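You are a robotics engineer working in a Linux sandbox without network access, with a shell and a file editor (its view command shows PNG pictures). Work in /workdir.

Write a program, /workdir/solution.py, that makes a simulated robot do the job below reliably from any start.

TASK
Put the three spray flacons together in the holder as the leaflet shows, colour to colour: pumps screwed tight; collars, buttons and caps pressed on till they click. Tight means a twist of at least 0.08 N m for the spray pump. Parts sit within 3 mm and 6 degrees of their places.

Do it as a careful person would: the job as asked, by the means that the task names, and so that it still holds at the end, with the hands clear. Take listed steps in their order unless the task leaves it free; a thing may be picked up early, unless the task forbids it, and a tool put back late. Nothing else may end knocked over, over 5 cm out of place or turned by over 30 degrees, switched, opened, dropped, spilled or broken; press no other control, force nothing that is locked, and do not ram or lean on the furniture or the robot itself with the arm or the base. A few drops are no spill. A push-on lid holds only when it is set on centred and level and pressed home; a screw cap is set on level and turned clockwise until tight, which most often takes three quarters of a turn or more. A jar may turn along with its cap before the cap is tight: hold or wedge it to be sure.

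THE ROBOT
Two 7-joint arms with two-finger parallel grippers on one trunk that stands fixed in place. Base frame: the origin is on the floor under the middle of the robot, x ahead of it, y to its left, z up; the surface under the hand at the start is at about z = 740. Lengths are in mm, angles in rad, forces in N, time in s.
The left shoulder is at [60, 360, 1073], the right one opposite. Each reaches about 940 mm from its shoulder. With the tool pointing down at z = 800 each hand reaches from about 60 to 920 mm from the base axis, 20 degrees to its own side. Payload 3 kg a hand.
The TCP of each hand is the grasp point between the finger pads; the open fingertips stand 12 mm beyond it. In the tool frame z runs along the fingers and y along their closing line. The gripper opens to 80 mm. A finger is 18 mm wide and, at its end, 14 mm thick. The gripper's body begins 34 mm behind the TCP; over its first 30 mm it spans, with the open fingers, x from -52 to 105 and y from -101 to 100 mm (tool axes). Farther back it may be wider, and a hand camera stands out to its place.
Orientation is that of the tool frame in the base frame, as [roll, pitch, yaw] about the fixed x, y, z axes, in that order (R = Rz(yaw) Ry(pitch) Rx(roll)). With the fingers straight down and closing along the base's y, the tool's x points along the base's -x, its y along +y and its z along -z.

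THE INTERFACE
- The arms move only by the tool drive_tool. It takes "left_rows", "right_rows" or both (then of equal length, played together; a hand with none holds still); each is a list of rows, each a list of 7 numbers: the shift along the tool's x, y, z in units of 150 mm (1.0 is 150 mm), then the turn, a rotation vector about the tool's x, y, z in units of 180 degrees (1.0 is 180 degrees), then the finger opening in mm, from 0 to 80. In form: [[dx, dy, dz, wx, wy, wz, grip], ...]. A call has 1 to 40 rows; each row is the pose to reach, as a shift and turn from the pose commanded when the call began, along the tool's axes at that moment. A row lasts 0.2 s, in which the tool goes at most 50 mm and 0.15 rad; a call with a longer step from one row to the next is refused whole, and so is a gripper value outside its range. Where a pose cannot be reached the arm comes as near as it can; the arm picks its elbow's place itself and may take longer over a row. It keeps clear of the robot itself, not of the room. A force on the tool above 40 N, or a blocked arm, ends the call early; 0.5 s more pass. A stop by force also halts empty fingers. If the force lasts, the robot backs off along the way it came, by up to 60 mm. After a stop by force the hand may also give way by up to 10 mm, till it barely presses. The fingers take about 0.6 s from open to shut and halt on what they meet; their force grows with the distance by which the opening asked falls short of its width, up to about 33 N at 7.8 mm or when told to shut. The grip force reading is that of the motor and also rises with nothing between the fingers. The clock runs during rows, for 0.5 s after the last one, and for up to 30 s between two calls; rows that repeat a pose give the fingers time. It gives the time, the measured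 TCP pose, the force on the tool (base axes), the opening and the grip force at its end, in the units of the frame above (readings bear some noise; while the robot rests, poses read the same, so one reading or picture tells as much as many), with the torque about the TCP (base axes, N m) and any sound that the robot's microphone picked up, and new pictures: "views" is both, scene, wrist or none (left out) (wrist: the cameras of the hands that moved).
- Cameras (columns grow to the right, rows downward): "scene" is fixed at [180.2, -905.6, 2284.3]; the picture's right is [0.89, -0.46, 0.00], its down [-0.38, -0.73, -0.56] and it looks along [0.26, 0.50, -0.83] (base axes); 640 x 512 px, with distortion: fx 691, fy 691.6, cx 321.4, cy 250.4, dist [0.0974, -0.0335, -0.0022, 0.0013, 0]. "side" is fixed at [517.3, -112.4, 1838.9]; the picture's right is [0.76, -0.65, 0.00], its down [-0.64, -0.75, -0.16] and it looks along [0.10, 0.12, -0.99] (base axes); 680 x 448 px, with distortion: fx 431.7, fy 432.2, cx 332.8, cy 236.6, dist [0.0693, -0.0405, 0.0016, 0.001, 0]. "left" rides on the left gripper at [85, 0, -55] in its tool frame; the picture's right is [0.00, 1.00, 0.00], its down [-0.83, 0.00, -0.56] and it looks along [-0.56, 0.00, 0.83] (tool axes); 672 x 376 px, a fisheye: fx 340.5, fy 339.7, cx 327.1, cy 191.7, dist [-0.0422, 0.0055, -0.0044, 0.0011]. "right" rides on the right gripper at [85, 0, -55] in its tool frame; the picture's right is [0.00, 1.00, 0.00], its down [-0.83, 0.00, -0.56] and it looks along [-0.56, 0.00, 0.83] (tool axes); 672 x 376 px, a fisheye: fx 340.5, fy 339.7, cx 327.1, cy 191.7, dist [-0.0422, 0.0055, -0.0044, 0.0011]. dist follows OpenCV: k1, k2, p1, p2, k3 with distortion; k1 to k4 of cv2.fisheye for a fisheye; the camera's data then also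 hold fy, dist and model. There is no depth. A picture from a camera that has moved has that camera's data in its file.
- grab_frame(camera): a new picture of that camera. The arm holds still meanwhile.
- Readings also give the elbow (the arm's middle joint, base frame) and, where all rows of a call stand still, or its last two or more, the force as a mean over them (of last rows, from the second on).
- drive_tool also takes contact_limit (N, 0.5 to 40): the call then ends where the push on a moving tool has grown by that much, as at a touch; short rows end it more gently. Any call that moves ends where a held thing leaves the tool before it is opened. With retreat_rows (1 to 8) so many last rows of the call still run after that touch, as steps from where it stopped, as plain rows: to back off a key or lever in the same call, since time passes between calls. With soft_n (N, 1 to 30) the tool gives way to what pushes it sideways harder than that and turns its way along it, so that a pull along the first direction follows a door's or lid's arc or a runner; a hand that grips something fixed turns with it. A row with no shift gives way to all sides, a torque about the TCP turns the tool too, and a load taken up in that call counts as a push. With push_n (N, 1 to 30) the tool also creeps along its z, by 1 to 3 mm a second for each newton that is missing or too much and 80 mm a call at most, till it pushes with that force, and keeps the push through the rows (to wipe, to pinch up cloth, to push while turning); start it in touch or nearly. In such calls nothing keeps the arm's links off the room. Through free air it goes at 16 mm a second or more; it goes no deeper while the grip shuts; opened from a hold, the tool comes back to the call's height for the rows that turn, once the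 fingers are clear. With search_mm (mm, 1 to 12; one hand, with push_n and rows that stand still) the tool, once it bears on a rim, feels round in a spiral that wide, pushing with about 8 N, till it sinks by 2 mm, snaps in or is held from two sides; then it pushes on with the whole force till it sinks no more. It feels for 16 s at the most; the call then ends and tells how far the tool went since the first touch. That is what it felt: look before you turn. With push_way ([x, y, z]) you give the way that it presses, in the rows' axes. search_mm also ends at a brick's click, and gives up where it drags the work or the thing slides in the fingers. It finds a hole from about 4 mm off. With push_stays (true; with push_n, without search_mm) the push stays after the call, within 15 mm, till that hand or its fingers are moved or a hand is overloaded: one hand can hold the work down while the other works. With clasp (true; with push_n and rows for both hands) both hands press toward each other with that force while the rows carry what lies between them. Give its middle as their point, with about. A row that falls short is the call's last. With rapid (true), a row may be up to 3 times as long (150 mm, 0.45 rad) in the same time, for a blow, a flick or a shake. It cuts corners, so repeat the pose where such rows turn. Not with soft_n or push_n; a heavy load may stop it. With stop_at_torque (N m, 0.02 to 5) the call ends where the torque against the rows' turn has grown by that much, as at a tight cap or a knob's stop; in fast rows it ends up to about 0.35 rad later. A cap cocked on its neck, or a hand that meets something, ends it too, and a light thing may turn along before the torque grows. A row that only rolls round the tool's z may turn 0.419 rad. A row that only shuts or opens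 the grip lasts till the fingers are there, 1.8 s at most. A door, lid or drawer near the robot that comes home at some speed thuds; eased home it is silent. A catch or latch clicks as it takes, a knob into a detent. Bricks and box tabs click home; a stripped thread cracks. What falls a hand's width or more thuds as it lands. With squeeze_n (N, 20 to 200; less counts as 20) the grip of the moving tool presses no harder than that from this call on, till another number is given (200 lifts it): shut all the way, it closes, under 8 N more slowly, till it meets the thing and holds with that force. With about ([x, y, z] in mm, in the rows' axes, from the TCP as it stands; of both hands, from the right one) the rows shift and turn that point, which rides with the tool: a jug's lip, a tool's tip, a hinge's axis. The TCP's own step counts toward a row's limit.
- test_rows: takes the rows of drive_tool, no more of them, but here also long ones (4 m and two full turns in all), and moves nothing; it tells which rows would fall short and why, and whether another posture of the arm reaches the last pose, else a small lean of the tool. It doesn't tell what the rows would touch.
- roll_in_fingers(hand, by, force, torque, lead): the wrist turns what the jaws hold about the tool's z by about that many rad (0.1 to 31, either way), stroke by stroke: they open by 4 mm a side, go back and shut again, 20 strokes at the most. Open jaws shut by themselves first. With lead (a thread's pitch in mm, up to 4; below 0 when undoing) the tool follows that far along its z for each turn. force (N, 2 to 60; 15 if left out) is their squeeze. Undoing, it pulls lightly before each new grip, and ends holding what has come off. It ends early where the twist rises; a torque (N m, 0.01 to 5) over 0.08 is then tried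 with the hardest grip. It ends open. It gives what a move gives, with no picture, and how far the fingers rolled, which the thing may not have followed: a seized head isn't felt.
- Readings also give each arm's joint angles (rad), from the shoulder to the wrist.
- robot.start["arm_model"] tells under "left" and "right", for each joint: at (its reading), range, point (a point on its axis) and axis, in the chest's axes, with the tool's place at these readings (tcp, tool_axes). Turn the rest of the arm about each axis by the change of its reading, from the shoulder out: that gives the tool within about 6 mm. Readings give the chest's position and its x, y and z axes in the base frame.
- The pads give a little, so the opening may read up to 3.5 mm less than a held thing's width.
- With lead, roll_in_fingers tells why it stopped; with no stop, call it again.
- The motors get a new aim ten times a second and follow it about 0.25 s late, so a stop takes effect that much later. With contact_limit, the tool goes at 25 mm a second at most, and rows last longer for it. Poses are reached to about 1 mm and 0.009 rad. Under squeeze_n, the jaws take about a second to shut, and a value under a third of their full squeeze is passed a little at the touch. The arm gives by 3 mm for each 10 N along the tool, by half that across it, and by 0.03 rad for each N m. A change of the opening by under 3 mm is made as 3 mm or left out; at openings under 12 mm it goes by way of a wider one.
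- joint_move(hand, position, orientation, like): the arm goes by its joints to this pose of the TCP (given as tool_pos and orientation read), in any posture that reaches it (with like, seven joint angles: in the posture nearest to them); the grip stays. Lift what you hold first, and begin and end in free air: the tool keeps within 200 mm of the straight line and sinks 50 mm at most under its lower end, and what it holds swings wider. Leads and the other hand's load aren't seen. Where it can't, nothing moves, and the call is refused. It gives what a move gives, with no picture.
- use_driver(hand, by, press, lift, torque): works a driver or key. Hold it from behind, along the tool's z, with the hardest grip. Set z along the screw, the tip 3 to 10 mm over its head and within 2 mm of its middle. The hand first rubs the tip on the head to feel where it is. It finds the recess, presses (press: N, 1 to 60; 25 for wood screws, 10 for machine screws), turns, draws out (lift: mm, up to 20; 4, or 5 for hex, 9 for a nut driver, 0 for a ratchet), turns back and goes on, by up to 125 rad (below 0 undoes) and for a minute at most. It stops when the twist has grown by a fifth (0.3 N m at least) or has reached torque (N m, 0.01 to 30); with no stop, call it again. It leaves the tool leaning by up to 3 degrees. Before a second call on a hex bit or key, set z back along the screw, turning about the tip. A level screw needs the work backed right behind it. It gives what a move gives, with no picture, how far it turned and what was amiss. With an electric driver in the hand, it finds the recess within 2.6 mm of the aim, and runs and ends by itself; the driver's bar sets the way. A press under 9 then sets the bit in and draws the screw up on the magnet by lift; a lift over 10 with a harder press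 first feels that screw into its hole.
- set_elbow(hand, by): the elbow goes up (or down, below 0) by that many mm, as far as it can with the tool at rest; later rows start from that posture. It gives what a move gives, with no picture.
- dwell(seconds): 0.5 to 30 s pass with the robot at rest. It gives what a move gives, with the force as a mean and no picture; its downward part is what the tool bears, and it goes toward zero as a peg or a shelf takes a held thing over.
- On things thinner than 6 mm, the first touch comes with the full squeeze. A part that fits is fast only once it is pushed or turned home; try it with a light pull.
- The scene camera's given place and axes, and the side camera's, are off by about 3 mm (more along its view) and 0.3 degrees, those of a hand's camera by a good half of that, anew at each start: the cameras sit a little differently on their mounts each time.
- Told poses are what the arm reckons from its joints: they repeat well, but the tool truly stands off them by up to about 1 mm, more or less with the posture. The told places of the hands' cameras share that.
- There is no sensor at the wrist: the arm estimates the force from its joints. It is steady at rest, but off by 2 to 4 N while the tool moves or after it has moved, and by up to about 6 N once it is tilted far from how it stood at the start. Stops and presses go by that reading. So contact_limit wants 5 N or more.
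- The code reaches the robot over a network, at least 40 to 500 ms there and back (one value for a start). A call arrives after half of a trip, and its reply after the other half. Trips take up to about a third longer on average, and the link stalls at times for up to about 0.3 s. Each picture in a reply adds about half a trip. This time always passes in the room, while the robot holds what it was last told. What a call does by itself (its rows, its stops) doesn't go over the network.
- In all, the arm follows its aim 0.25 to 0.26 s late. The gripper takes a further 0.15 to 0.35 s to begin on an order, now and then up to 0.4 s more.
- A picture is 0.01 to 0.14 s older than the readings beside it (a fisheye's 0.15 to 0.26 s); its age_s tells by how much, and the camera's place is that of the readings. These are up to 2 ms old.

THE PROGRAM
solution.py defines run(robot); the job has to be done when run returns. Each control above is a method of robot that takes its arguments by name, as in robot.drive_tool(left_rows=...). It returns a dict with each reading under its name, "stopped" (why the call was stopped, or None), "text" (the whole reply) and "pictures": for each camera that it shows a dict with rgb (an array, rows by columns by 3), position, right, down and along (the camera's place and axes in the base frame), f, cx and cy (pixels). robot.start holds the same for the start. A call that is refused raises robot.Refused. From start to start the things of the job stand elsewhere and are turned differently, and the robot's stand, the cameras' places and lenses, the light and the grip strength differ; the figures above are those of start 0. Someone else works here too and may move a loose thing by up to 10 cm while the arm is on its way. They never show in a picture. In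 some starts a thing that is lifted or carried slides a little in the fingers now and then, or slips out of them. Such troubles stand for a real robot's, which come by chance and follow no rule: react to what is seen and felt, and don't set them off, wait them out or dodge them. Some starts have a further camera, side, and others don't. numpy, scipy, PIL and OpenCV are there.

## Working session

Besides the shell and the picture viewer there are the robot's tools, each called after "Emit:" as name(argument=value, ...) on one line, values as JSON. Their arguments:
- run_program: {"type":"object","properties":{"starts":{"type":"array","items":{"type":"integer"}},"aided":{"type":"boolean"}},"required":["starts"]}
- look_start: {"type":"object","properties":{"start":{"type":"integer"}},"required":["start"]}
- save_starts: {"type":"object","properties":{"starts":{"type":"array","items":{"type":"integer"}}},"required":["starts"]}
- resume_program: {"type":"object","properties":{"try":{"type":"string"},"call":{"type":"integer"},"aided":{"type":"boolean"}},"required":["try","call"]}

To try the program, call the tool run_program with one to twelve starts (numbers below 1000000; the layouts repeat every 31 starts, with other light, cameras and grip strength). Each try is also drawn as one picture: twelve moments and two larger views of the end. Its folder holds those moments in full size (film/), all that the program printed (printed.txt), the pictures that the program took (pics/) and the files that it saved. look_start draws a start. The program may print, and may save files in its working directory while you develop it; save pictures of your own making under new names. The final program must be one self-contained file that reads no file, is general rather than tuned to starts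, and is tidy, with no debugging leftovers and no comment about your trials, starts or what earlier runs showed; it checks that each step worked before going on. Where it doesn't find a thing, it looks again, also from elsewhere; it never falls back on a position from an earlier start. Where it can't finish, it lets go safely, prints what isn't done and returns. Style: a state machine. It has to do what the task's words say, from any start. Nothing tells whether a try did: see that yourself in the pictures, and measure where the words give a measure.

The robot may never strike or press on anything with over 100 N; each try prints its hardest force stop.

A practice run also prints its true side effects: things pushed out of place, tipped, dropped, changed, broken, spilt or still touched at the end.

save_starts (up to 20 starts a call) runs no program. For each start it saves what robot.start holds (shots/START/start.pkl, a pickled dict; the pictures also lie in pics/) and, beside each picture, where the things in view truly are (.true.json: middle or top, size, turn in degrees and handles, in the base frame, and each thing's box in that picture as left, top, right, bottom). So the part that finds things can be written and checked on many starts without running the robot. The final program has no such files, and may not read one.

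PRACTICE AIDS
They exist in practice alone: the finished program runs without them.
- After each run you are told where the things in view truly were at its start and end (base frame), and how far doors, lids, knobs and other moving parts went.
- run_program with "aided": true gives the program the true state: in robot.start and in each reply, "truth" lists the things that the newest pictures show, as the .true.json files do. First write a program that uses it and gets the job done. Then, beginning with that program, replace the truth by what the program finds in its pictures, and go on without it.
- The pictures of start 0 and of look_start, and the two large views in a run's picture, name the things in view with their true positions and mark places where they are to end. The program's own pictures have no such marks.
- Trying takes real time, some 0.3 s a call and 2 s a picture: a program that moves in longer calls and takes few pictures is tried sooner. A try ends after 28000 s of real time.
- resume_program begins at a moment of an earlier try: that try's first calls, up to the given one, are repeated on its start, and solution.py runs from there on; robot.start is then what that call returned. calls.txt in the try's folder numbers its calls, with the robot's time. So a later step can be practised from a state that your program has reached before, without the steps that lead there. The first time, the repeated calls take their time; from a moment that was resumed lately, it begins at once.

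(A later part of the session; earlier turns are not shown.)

```bash
cd /workdir && cat src/55_world.py src/60_planning.py
```

```text
# ---------------------------------------------------------------- what is known of the table

MAP_HEIGHTS = {'flacon': (66, 30), 'pump': (14, 76), 'collar': (13,), 'button': (10,), 'cap': (20,)}
SURELY, PLAINLY, BARELY = 0.72, 0.5, 0.36       # scores from which a thing counts as seen
UPRIGHT = 0.12                      # the evidence that it takes to believe that a part stands on its head


class World:
    """The furniture, the holder with what is mounted in it, and the loose parts."""

    def __init__(self):
        self.furniture, self.table, self.holder = [], None, None
        self.mounted = {pocket: [] for pocket in COLOURS}
        self.loose = []

    def pocket(self, pocket):
        """The point on the table under its middle."""
        return self.holder.placed(np.r_[POCKETS[pocket], 0])

    def stack(self, pocket):
        """What is mounted in one pocket, as one thing with its origin on the table."""
        solids = [replace(solid, middle=solid.middle + (KINDS[name].seat - TABLE) * UP,
                          paint=solid.paint and colour_of(name, pocket))
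                  for name in self.mounted[pocket] for solid in KINDS[name].solids if solid.middle[2] >= 0]
        return Thing('stack', pocket, solids, self.pocket(pocket), self.holder.axes)

    def next_part(self, pocket, base=None):
        """The part that a pocket takes next, in its place there."""
        name, base = list(KINDS)[len(self.mounted[pocket])], base or self.stack(pocket)
        return part(name, colour_of(name, pocket), base.centre + (KINDS[name].seat - TABLE) * UP, base.axes)

    def due(self, without):
        """The pockets that take a part at the earliest step of the leaflet that is not done."""
        counts = {pocket: len(self.mounted[pocket]) for pocket in COLOURS if pocket not in without}
        return [pocket for pocket, count in counts.items() if count == min(counts.values()) < len(KINDS)]

    def fixed(self):
        return [*self.furniture, self.holder, *map(self.stack, COLOURS)] if self.holder else self.furniture

    def things(self, without=None):
        return [*self.fixed(), *(thing for thing in self.loose if thing is not without)]

    def support(self, x, y):
        """The height of whatever a loose part would rest on there."""
        return TABLE + float(footprints([*self.furniture, self.holder], (1, 1), (x, y), 1.0)[0, 0])

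    def settled(self, thing):
        """A loose part, put at the very height at which it has to rest if it was seen close to that."""
        rested = resting(thing.name, thing.colour, *thing.centre[:2], thing.axes, self.support(*thing.centre[:2]))
        return replace(thing, centre=rested.centre) if abs(rested.centre[2] - thing.centre[2]) < 5 else thing

    def missing(self):
        """The parts, as (name, colour), that are neither mounted nor known to lie anywhere."""
        due = [(name, colour_of(name, pocket)) for name in KINDS for pocket in COLOURS if name not in self.mounted[pocket]]
        for thing in self.loose:
            due.remove((thing.name, thing.colour))
        return due

    def swap(self, old, new=None):
        self.loose = [thing for thing in self.loose if thing is not old] + [new] * bool(new)

    def fit_holder(self, holder, views, play=5.0):
        """The holder, placed by its own outline and by the flacons in it."""
        flacons = [replace(solid, middle=solid.middle + np.r_[POCKETS[pocket], 0])
                   for pocket in COLOURS if self.mounted[pocket] for solid in self.stack(pocket).solids[:1]]
        whole = fitted(replace(holder, solids=HOLDER + flacons), views, [play, play, 1, 0, 0, play / 100], self.loose)
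        return replace(whole, solids=HOLDER)

    def find_holder(self, overhead):
        layers = [(overhead.map(pocket, TABLE + 68), [box(46, 30, 0, 1, at=POCKETS[pocket])]) if self.mounted[pocket]
                  else (overhead.map(pocket, TABLE + 26), [PATCHES[pocket]]) for pocket in COLOURS]
        matches = best_matches([(image * self.table, solids) for image, solids in layers], np.arange(0, 360, 5) * DEG, 2)
        guesses = [standing('holder', '', HOLDER, x, y, yaw) for x, y, yaw, _ in matches] + [self.holder] * bool(self.holder)
        guesses = [self.fit_holder(guess, nearest(overhead.views, guess.centre)) for guess in guesses]
        best = max(guesses, key=lambda guess: guess.score)
        if best.score < BARELY:
            raise Trouble('the holder is not to be seen')
        self.holder = best

    def fit_part(self, guess, views, known=None, play=4.0, reaches=(6, 3, 2)):
        """The part fitted to the views, and turned end for end if they say so."""
        others = self.things(known)
        thing = fitted(guess, views, [play, play, play, 0.06, 0.06, 0.25], others, reaches)
        if not KINDS[thing.name].mouth:
            other = thing if thing.axis[2] > 0.7 else fitted(end_for_end(thing), views, [1, 1, 1, 0.15, 0.15, 0.06], others)
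            return max(thing, other, key=lambda thing: thing.score)
        before = known.certainty * np.round(known.axis @ thing.axis) if known else 0.0
        evidence = (before or UPRIGHT * np.round(thing.axis[2])) + mouth_evidence(thing, views, others)
        return replace(end_for_end(thing) if evidence < 0 else thing, certainty=abs(evidence))

    def find_part(self, name, colour, x, y, views, known=None):
        """The part, in whichever attitude best explains what the views show near a place."""
        support = self.support(x, y)
        views, others = nearest(views, np.array([x, y, support + 10])), self.things(known)
        guesses = [roughly_placed([resting(name, colour, x, y, axes, support) for axes in turns], views[:3], others)
                   for turns in attitudes(name, 16)]
        return max((self.fit_part(guess, views, known, reaches=(8, 4, 2, 2)) for guess in guesses), key=lambda thing: thing.score)

    def find_again(self, known, views, *guesses):
        """A known part, measured anew where it was and where it may have gone; None if it is not there."""
        best = max((self.fit_part(guess, views, known, reaches=(10, 6, 3, 2, 2)) for guess in (known, *guesses)),
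                   key=lambda thing: thing.score)
        if best.score < 0.6 or known.name == 'button':
            other = self.find_part(known.name, known.colour, *known.centre[:2], views, known)
            best = max(best, other, key=lambda thing: thing.score)
        return squared(best) if best.score > BARELY else None

    def likely_places(self, name, colour):
        """Such a part in the rack or on a stack, where the maps would not show it."""
        places = [self.next_part(pocket) for pocket in COLOURS if len(self.mounted[pocket]) < len(KINDS)]
        places = [replace(place, centre=place.centre + KINDS[name].perch * UP) for place in places
                  if (place.name, place.colour) == (name, colour)]
        rack = self.furniture[-1]
        holes = [rack.placed(np.array([x, 0, RACK[0].size[2]])) for x in RACK_HOLES if name == 'pump']
        return places + [resting(name, colour, x, y, np.eye(3), z) for x, y, z in holes]

    def candidates(self, name, colour, overhead):
        for place in self.likely_places(name, colour):
            yield self.fit_part(place, nearest(overhead.views, place.centre), play=3.0)
        alike = [thing for thing in self.things() if thing.colour == colour or thing.name == 'holder']
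        size = min(KINDS[name].solids[0].size[:2])
        for height in MAP_HEIGHTS[name]:
            for x, y, _ in peaks(blobs(overhead.map(colour, TABLE + height, alike), size) * self.table, 5, max(size, 15)):
                thing = self.find_part(name, colour, x, y, overhead.views)
                beneath = TABLE + footprints(self.things(), (1, 1), thing.centre[:2], 1.0)[0, 0]
                if self.table[cell(thing.centre)] and beneath < thing.centre[2]:
                    yield thing

    def find_missing(self, overhead):
        for sought in sorted(dict.fromkeys(self.missing()), key=lambda sought: -KINDS[sought[0]].solids[0].size[0]):
            def take(thing):
                apart = all(np.linalg.norm(thing.centre - other.centre) > 10 for other in self.loose)
                if apart and sought in self.missing():
                    self.loose.append(squared(thing))

            doubtful = []
            for thing in self.candidates(*sought, overhead):
                if thing.score > (PLAINLY if thing.name == 'pump' else SURELY):
                    take(thing)
                elif thing.score > BARELY:
                    doubtful.append(thing)
                if sought not in self.missing():
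                    break
            for thing in sorted(doubtful, key=lambda thing: -thing.score):
                take(thing)

    def update(self, views):
        """Bring everything up to date from views of the whole table."""
        overhead = Overhead(views)
        if not self.furniture:
            self.furniture, self.table = find_furniture(overhead)
        self.find_holder(overhead)
        again = [self.fit_part(thing, nearest(views, thing.centre), thing, 2.0) for thing in self.loose]
        self.loose = [squared(thing) for thing in again if thing.score > PLAINLY]
        self.find_missing(overhead)
# ---------------------------------------------------------------- planning

JAW_PLAY = 9.0                      # how much wider than a part the jaws open round it
MAX_TILT = 64 * DEG
REGRIP = 4.0                        # what a further carry costs
DROP = 2.5                          # how far over the table the fingers may have to let a part go
LOW_TILTS = -42 * DEG, 26 * DEG     # the tilts between which the hand clears the table with a small part on it
CLOSE, NEAR, WIDE = 1.5, 6.0, 16.0  # the margins by which things are widened in the relief


def skin(solids, spacing):
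    """Points on those faces of the hand's boxes that can look down."""
    points = []
    for solid in solids:
        xs, ys, zs = (np.linspace(-half, half, int(np.ceil(2 * half / spacing)) + 1) for half in solid.half)
        points.append(np.vstack([grid(xs, ys, zs[-1:]), grid(xs[[0, -1]], ys, zs[:-1])]) + solid.middle)
    return np.vstack(points)


BODY_POINTS = np.vstack([skin([replace(solid, size=(*solid.size[:2], 36), middle=solid.middle + (solid.half[2] - 18) * UP)
                               for solid in HAND_BODY[:3]], 12), skin(HAND_BODY[3:], 42)])
WRIST_POINTS = np.vstack([ring(70, -30, 10), ring(40, -65, 6), -75 * UP])
FINGERTIPS = grid((-9, 9), [0], [12])


def finger_points(opening):
    solids = fingers(opening)
    return np.vstack([skin(solids[:2], 5), skin(solids[2:], 11)])


class Relief:
    """How high the things stand over the table, for asking how near a hand comes to them from above."""
    CORNER, SHAPE = np.array([200, -1000]), np.array([1100, 2000])

    def __init__(self, things):
        self.maps = {margin: TABLE + footprints(things, self.SHAPE, self.CORNER, 1.0, margin) for margin in (CLOSE, NEAR, WIDE)}
        self.top = max(thing.corners()[:, 2].max() for thing in things if thing.solids and thing.name != 'leaflet')

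    def heights(self, margin, x, y):
        rows, columns = (np.clip(np.int32(value + 0.5 - corner), 0, size - 1)
                         for value, corner, size in zip((x, y), self.CORNER, self.SHAPE))
        return self.maps[margin][rows, columns]

    def gaps(self, poses, points, *margins):
        """For each margin and pose, the least height of these points of the hand over what is under them."""
        gaps, points = [np.zeros((len(margins), 0))], np.float32(points.T)
        for start in range(0, len(poses), 300):
            some = poses[start:start + 300]
            x, y, z = np.moveaxis(np.float32(tool_axes(some)) @ points + np.float32(some[:, :3, None]), 1, 0)
            gaps.append([(z - self.heights(margin, x, y)).min(1) for margin in margins])
        return np.hstack(gaps)

    def wrist_gaps(self, arm, poses):
        x, y, z = (arm.posture(poses)[0][:, None] + WRIST_POINTS).T
        return (z - self.heights(WIDE, x, y)).min(0)

    def crowding(self, arm, poses, width, slack=0.0):
        """0 where the hand has plenty of room to grip a part that wide, more where it has little, infinite where it has none."""
        costs = np.full(len(poses), np.inf)
        close, near = self.gaps(poses, np.vstack([finger_points(width + JAW_PLAY), skin(fingers(width + 2.5)[:2], 9)]), CLOSE, NEAR)
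        fits = close > 0.6 - slack
        body, wide = self.gaps(poses[fits], BODY_POINTS, NEAR, WIDE)
        cost = 0.6 * np.clip(1 - near[fits] / 2, 0, 1) + 0.5 * np.clip(1 - wide / 12, 0, 2)
        costs[fits] = np.where((body > 3 - slack) & (self.wrist_gaps(arm, poses[fits]) > 5), cost, np.inf)
        return costs

    def headroom(self, arm, poses, load):
        """How far the hand and its load are over everything round them."""
        points = np.vstack([finger_points(arm.width), BODY_POINTS, load])
        return np.minimum(self.gaps(poses, points, WIDE)[0], self.wrist_gaps(arm, poses))

    def raised(self, arm, pose, load, room=6.0):
        """The pose, lifted as far as is needed to have that headroom."""
        return shifted(pose, max(room - self.headroom(arm, pose[None], load)[0], 0) * UP)

    def route(self, arm, goal, load):
        """Poses that lead up, across and down to the goal. A long way goes over the height of every part."""
        start, goal = arm.pose, arm.unwound(goal)
        far = np.linalg.norm(goal[:2] - start[:2]) > 100
        lowest = np.vstack([FINGERTIPS, grid((-54, 104), [0], [-38]), load])
        across = between(start, goal)
        share = np.linspace(0, 1, len(across))
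        inward = -np.sin(np.pi * share)[:, None] ** 2 * heading(bearing(across[:, :3] - arm.shoulder))
        for rise, bow, haste in product(range(0, 240, 8), (0, 70), (1, 3, 9)):
            level = shifted(across, bow * inward)
            level[:, 2], level[:, 4] = max(start[2], goal[2]) + rise, start[4] * (1 - share) ** haste + goal[4] * share ** haste
            level = arm.drawn_in(densely(level))
            if not np.isfinite(arm.strain(level[1:], leeway=0.16)).all():
                continue
            if far and (level[:, 2:3] + tool_axes(level)[:, 2] @ lowest.T).min() < self.top + 10:
                continue
            if self.headroom(arm, level, load).min() > 5:
                return np.vstack([level, goal])
        raise Trouble(f'the {arm.name} hand finds no free way')


@dataclass
class Grips:
    """Ways to hold a part: the tool's axes and place in the part's frame, the part's width, and how poor the hold is."""
    axes: np.ndarray
    places: np.ndarray
    widths: np.ndarray
    costs: np.ndarray

    def __getitem__(self, which):
        return Grips(self.axes[which], self.places[which], self.widths[which], self.costs[which])


def grip_costs(kind, axes, places):
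    """A hold is good if much of the part's side lies on the pads, and infinite if next to none does."""
    half = kind.solids[0].half[2]
    side = (np.linspace(-half, half, 41)[:, None] * UP - places[:, None]) @ axes
    overlap = 2 * half * np.mean((np.abs(side[..., 0]) < 8.5) & (side[..., 2] > -6.5) & (side[..., 2] < 11.5), axis=1)
    rear = ((np.vstack([solid.corners for solid in kind.solids]) - places[:, None]) @ axes)[..., 2].min(1)
    costs = (np.maximum(min(1.5 * half, 15) - overlap, 0) / 3) ** 2 + (np.linalg.norm(places[:, :2], axis=1) / 6) ** 2
    return np.where((overlap > 4) & (rear > -27), costs, np.inf)


@cache
def grips_for(name):
    """Grips across the part at every tilt; and, for one that lies in a tight spot, along it or askew."""
    kind = KINDS[name]
    solid, half = kind.solids[0], kind.solids[0].half[2]
    if solid.round:
        skews = {'pump': (-30, -15, 15, 30), 'cap': (-72, -18, 18, 72, 90)}.get(name, (-60, -30, 30, 60, 90))
        tilts = np.add.outer((-90, 90), (-39, -21, 0, 21, 39)).ravel()
        twists = [(turn([skew * DEG, 0, 0]), 1.0 if skew == 90 else 4.0, tilts) for skew in skews]
    else:
        twists = [(turn(90 * DEG * UP), 1.0, range(-180, 180, 6))]
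    sets, heights = [], np.arange(0, half + 4, half / 5)
    for twist, extra, tilts in [(np.eye(3), 0.0, range(-180, 180, 6)), *twists]:
        depth, width, _ = np.ptp(solid.corners @ twist, axis=0)
        for axes in tool_axes(np.array(tilts)[:, None] * DEG * np.eye(5)[4]):
            clear = max(np.max(FINGERTIPS @ axes[0] * np.sign(axes[0, 2])) + 0.7 - depth / 2, 0) * -np.sign(axes[0, 2])
            places = grid(np.union1d(np.arange(-9, 10, 3), clear), [0], np.union1d(-heights, heights))
            costs = grip_costs(kind, axes, places)
            count = np.sum(costs < 6)
            sets.append((np.tile(twist @ axes, (count, 1, 1)), places[costs < 6] @ twist.T,
                         np.full(count, width), costs[costs < 6] + extra))
    return Grips(*map(np.concatenate, zip(*sets)))


def stances(arm, relief, thing, grips, slack=0.0, lean=0.0):
    """For each grip and each like turn of the part about its axis: the hand's pose, and how awkward that is.

    With slack the hand may go nearer to its limits. With lean the part may be that far off its attitude, and fall into it.
    """
    count = 24 if thing.solids[0].round else 2
    frames = thing.axes @ turn(np.arange(count)[:, None] * 2 * np.pi / count * UP)
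    level, down = (grips.axes[:, :, k] @ frames[:, 2].T for k in (1, 2))
    grip, spin = np.nonzero((np.abs(level) < 0.12) & (down < -np.cos(MAX_TILT + slack / 10)))
    axes, arms = frames[spin] @ grips.axes[grip], grips.places[grip, None] @ grips.axes[grip]
    found = tool_pose(np.zeros((len(axes), 3)), axes)
    excess = np.clip(found[:, 4:] - np.clip(found[:, 4:], *LOW_TILTS), -lean, lean)
    found[:, 4:] -= excess
    found[:, :3] = thing.centre + dot(tool_axes(found), arms) + np.abs(excess) * thing.solids[0].half.max() * UP
    poses, costs = np.zeros((*level.shape, 5)), np.full(level.shape, np.inf)
    poses[grip, spin] = found
    costs[grip, spin] = arm.strain(found, slack / 10) + (found[:, 4] / (50 * DEG)) ** 2 + np.abs(excess[:, 0]) / (8 * DEG)
    for width in np.unique(grips.widths):
        some = np.isfinite(costs) & (grips.widths == width)[:, None]
        costs[some] += relief.crowding(arm, poses[some], width, 1.5 * slack)
    return poses, costs


def best_stances(arms, relief, thing, grips, bias=None, **options):
    """For each arm and grip, the least awkward pose and its cost."""
    poses, costs = map(np.array, zip(*(stances(arm, relief, thing, grips, **options) for arm in arms)))
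    costs = costs + bias(poses) if bias else costs
    best = costs.argmin(-1)[..., None]
    return np.take_along_axis(poses, best[..., None], 2)[:, :, 0], np.take_along_axis(costs, best, 2)[..., 0]


def benches(world, thing):
    """The part as it could be put down on free spots that both arms reach, to be taken up in a better way."""
    heights = footprints(world.things(thing), world.table.shape, (MAP_X[0], MAP_Y[0]), CELL)
    flat = world.table & (heights < 7) & (cv2.morphologyEx(heights, cv2.MORPH_GRADIENT, np.ones((3, 3))) == 0)
    room, from_tall = (cv2.distanceTransform(np.uint8(mask), cv2.DIST_L2, 5) * CELL for mask in (flat, heights < 22))
    reach = np.hypot(MAP_X[:, None] - 60, np.abs(MAP_Y) + 360)
    merit = np.minimum(room, 50) + np.minimum(from_tall, 130) - np.maximum(reach - 700, 0) / 5
    needed = 62 if thing.name == 'pump' else 36 if thing.name == 'flacon' else 27
    spots = [(x, y) for x, y, value in peaks(np.float32(np.where(room > needed, merit, -1e3)), 3, 110) if value > -1e3]
    ways = attitudes(thing.name, 40)[thing.name == 'pump':1 if thing.axis[2] > 0.9 else None]
    ways += [ways[0] * [1, -1, -1]] * int(thing.axis[2] < -0.9)
    return [resting(thing.name, thing.colour, x, y, axes, world.support(x, y))
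            for x, y in spots for turns in ways for axes in turns]


def shortlist(spots, grips, costs):
    """The grips worth trying at a bench: of each tilt, the best for each two places between which the part may go."""
    tips = grips.places[:, None] + FINGERTIPS @ grips.axes.transpose(0, 2, 1)
    for up, drop in product({tuple(spot.axes[2].round(3)) for spot in spots}, (0, DROP)):
        ups = up * np.array([[1, 1, 1], [-1, -1, 1]])
        floor = (spots[0].solids[0].corners @ ups[0]).min() - drop
        fits = ((tips @ ups.T).min(1) > floor + 0.65) & (grips.axes[..., 2] @ ups.T < -np.cos(MAX_TILT))
        costs = [*costs, np.where(fits.any(1), 0, np.inf)]
    chosen = []
    for total in (grips.costs + a + b for a, b in combinations(costs, 2)):
        order = np.argsort(total)[:np.isfinite(total).sum()]
        chosen.extend(order[np.unique(grips.axes[order], axis=0, return_index=True)[1]])
    return np.unique(np.int32(chosen))


@dataclass
class Move:
    """One carry: which arm takes the part how, and where it puts it."""
    arm: Arm
    thing: Thing
    pick: np.ndarray
    width: float
    goal: Thing
    place: np.ndarray
    seat: Thing                     # where the part is to end; None if it is only in the way
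    cost: float


def plan_move(arms, world, thing, seat, like=None):
    """The first carry on the easiest way of a part to its seat, close to a former plan if one is given; or None."""
    def bias(poses):
        change = (wrap(poses[..., 3] - like.pick[3]) / (60 * DEG)) ** 2 + ((poses[..., 4] - like.pick[4]) / (30 * DEG)) ** 2
        return np.where([[[arm is like.arm]] for arm in arms], np.minimum(change, 1.5), 1.5)

    relief, grips, settled = Relief(world.things(thing)), grips_for(thing.name), world.settled(thing)
    picks, pick_costs = best_stances(arms, relief, settled, grips, like and bias)
    if not np.isfinite(pick_costs.min()):
        return None
    goals = [seat] if seat else []
    ends = [best_stances(arms, relief, goal, grips) for goal in goals]
    totals = np.array([costs for _, costs in ends]).reshape(-1, *pick_costs.shape) + grips.costs
    if (pick_costs + totals).min(initial=np.inf) > REGRIP + 1.5:
        spots = [spot for spot in benches(world, thing) if seat or np.linalg.norm(spot.centre - thing.centre) > 100]
        few = shortlist(spots, grips, [*pick_costs, *totals.reshape(-1, len(grips.costs))])
        grips, picks, pick_costs = grips[few], picks[:, few], pick_costs[:, few]
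        lean = 18 * DEG if KINDS[thing.name].mouth else 0.0
        ends = [(poses[:, few], costs[:, few]) for poses, costs in ends]
        ends += [best_stances(arms, relief, replace(spot, centre=spot.centre + DROP * UP), grips, lean=lean) for spot in spots]
        totals = arrivals = np.reshape([costs for _, costs in ends], (-1, *pick_costs.shape)) + grips.costs
        if seat and spots:
            departures = np.array([best_stances(arms, relief, spot, grips)[1] for spot in spots])
            onward = np.full(len(spots), np.inf)
            for _ in range(4):
                totals = arrivals + np.r_[0, onward][:, None, None]
                onward = (departures + totals.min(0)).min((1, 2)) + REGRIP
        goals += spots
    totals = totals + pick_costs
    if not np.isfinite(totals.min(initial=np.inf)):
        return None
    end, arm, grip = np.unravel_index(totals.argmin(), totals.shape)
    sag = np.clip(thing.centre - settled.centre, -1.5, 1.5)     # an arm stands a little off its told height
    return Move(arms[arm], replace(thing, centre=settled.centre + sag), shifted(picks[arm, grip], sag),
                grips.widths[grip], goals[end], ends[end][0][arm, grip], seat, totals.min())


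def blockers(arms, world, thing):
    """The loose parts that are in the way of the grip by which a part would otherwise be taken."""
    grips = grips_for(thing.name)
    poses, costs = best_stances(arms, Relief(world.fixed()), world.settled(thing), grips)
    arm, grip = np.unravel_index((costs + grips.costs).argmin(), costs.shape)
    return [other for other in world.loose if other is not thing and np.isfinite(costs.min()) and not np.isfinite(
        Relief([other]).crowding(arms[arm], poses[arm, grip][None], grips.widths[grip])[0])]


def shoves(arms, relief, thing, way, marks):
    """For each mark that a part is shoved to along a bearing: the cost, the arm and the ends of the easiest stroke."""
    itself, body = Relief([thing]), thing.corners()
    height = min(thing.centre[2] - 3, body[:, 2].min() + 7)
    best = [(np.inf, None, None, None)] * len(marks)
    for arm, quarter, tilt in product(arms, range(4), np.array([-40, -20, 0, 14, 27]) * DEG):
        pose = np.r_[thing.centre[:2], height, way + quarter * 90 * DEG, tilt]
        tips = FINGERTIPS @ tool_axes(pose).T
        line = shifted(pose, np.arange(-90, 90, 3)[:, None] * heading(way) - (tips[tips[:, 2].argmin()] if tilt else -12 * UP))
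        touch = (itself.gaps(line, finger_points(0), CLOSE)[0] < 0).argmax()
        line = line[max(touch - 3, 0):]
        costs = np.maximum.accumulate(arm.strain(line) + relief.crowding(arm, line, -5)) + (tilt / (40 * DEG)) ** 2
        for k, last in enumerate(np.minimum(3 + marks // 3, len(line) - 1)):
            if costs[last] < best[k][0]:
                best[k] = costs[last], arm, line[0], line[last]
    return best


def plan_nudge(arms, world, thing):
    """An arm and the two ends of a stroke with which its shut fingers shove a part to where it can be taken; or None."""
    relief, grips, thing = Relief(world.things(thing)), grips_for(thing.name), world.settled(thing)
    marks, body, options = np.array([18, 36, 66]), thing.corners(), []
    for way in np.arange(0, 360, 15) * DEG:
        rolls = thing.solids[0].round * np.abs(np.cross(thing.axis, heading(way))[2])
        for mark, (cost, *stroke) in zip(marks, shoves(arms, relief, thing, way, marks)):
            x, y, _ = (body + np.arange(6, mark + 6, 3)[:, None, None] * heading(way)).T
            if np.isfinite(cost) and relief.heights(CLOSE, x, y).max() < body[:, 2].min() + 5:
                picks = best_stances(arms, relief, replace(thing, centre=thing.centre + mark * heading(way)), grips)[1]
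                cost += 2 * rolls + mark / 60 - np.log(np.sum(np.exp(-(picks + grips.costs) / 3)) + 1e-9)
                options += [(cost, stroke)] * bool(np.isfinite(picks).any())
    return min(options, key=lambda option: option[0])[1] if options else None


def plan_stroke(arms, relief, pump):
    """The arm and the poses of the longest easy clockwise stroke on a seated pump."""
    grips = grips_for('pump')
    grips = grips[(grips.places[:, 0] == 0) & (grips.costs < 3)]
    strokes = []
    for arm in arms:
        poses, costs = stances(arm, relief, pump, grips)
        costs = costs + 0.5 * (np.abs(poses[..., 4]) > DEG)     # an upright hand may turn faster
        for steps in (12, 9, 6, 4, 3):
            worst = np.max([np.roll(costs, step, axis=1) for step in range(steps + 1)], axis=0) + grips.costs[:, None]
            grip, spin = np.unravel_index(worst.argmin(), worst.shape)
            strokes.append((worst.min() + 12 / steps, arm, poses[grip, spin], steps * 15 * DEG))
    cost, arm, start, angle = min(strokes, key=lambda stroke: stroke[0])
    if not np.isfinite(cost):
        raise Trouble('no hand can turn the pump')
    return arm, start, angle


def plan_push(arms, world, thing, at_hand):
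    """An arm and a pose in which its fingertips rest on top of a part."""
    others = [other for other in world.things() if np.linalg.norm(other.centre[:2] - thing.centre[:2]) > 20]
    tilts = np.arange(-30, 31, 6) * DEG
    top = thing.solids[0].half[2] + 12 * np.cos(tilts) + 9 * np.abs(np.sin(tilts))
    aside = 12 * np.sin(tilts) - 9 * np.sign(tilts) * np.cos(tilts) * (np.abs(tilts) > 0.01)
    grips = Grips(tool_axes(tilts[:, None] * np.eye(5)[4]), np.c_[-aside, 0 * top, top],
                  np.full(len(tilts), thing.solids[0].size[1] / 2), (tilts / (20 * DEG)) ** 2)
    poses, costs = best_stances(arms, Relief(others), thing, grips)
    costs = costs + grips.costs + [[2.0 * (arm is not at_hand)] for arm in arms]
    arm, grip = np.unravel_index(costs.argmin(), costs.shape)
    if not np.isfinite(costs.min()):
        raise Trouble(f'no hand can reach the top of the {thing}')
    return arms[arm], poses[arm, grip]


def plan_inspection(arms, world, thing, end):
    """An arm and a pose from which its camera looks into that end of a lying part, or else into the other."""
    others = world.things(thing)
    relief, options = Relief(world.things()), []
    ends, aside, rise, distance = np.array(list(product((end, -end), np.arange(-50, 51, 25) * DEG,
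                                                        np.arange(30, 61, 10) * DEG, (140, 180, 230)))).T
    poses = np.zeros((len(ends), 5))
    poses[:, 3], poses[:, 4] = bearing(-ends[:, None] * thing.axis) + aside, 56 * DEG - rise
    cameras = thing.centre + distance[:, None] * (np.sin(rise)[:, None] * UP - np.cos(rise)[:, None] * heading(poses[:, 3]))
    poses[:, :3] = cameras - tool_axes(poses) @ CAMERA
    merit = (np.cos(aside) * np.cos(rise) - 0.25) * (150 / distance) * np.where(ends == end, 1, 0.6)
    merit[Screens(others).cut(thing.centre + 2 * UP, cameras)] = 0
    for arm in arms:
        free = relief.headroom(arm, poses, np.zeros((0, 3))) > 8
        values = np.where(free, merit - 0.08 * arm.strain(poses) - 0.05 * (arm.side * thing.centre[1] < 0), -np.inf)
        options.append((values.max(), arm, poses[values.argmax()]))
    value, arm, pose = max(options, key=lambda option: option[0])
    if not np.isfinite(value):
        raise Trouble(f'no camera can look into the {thing}')
    return arm, pose
```

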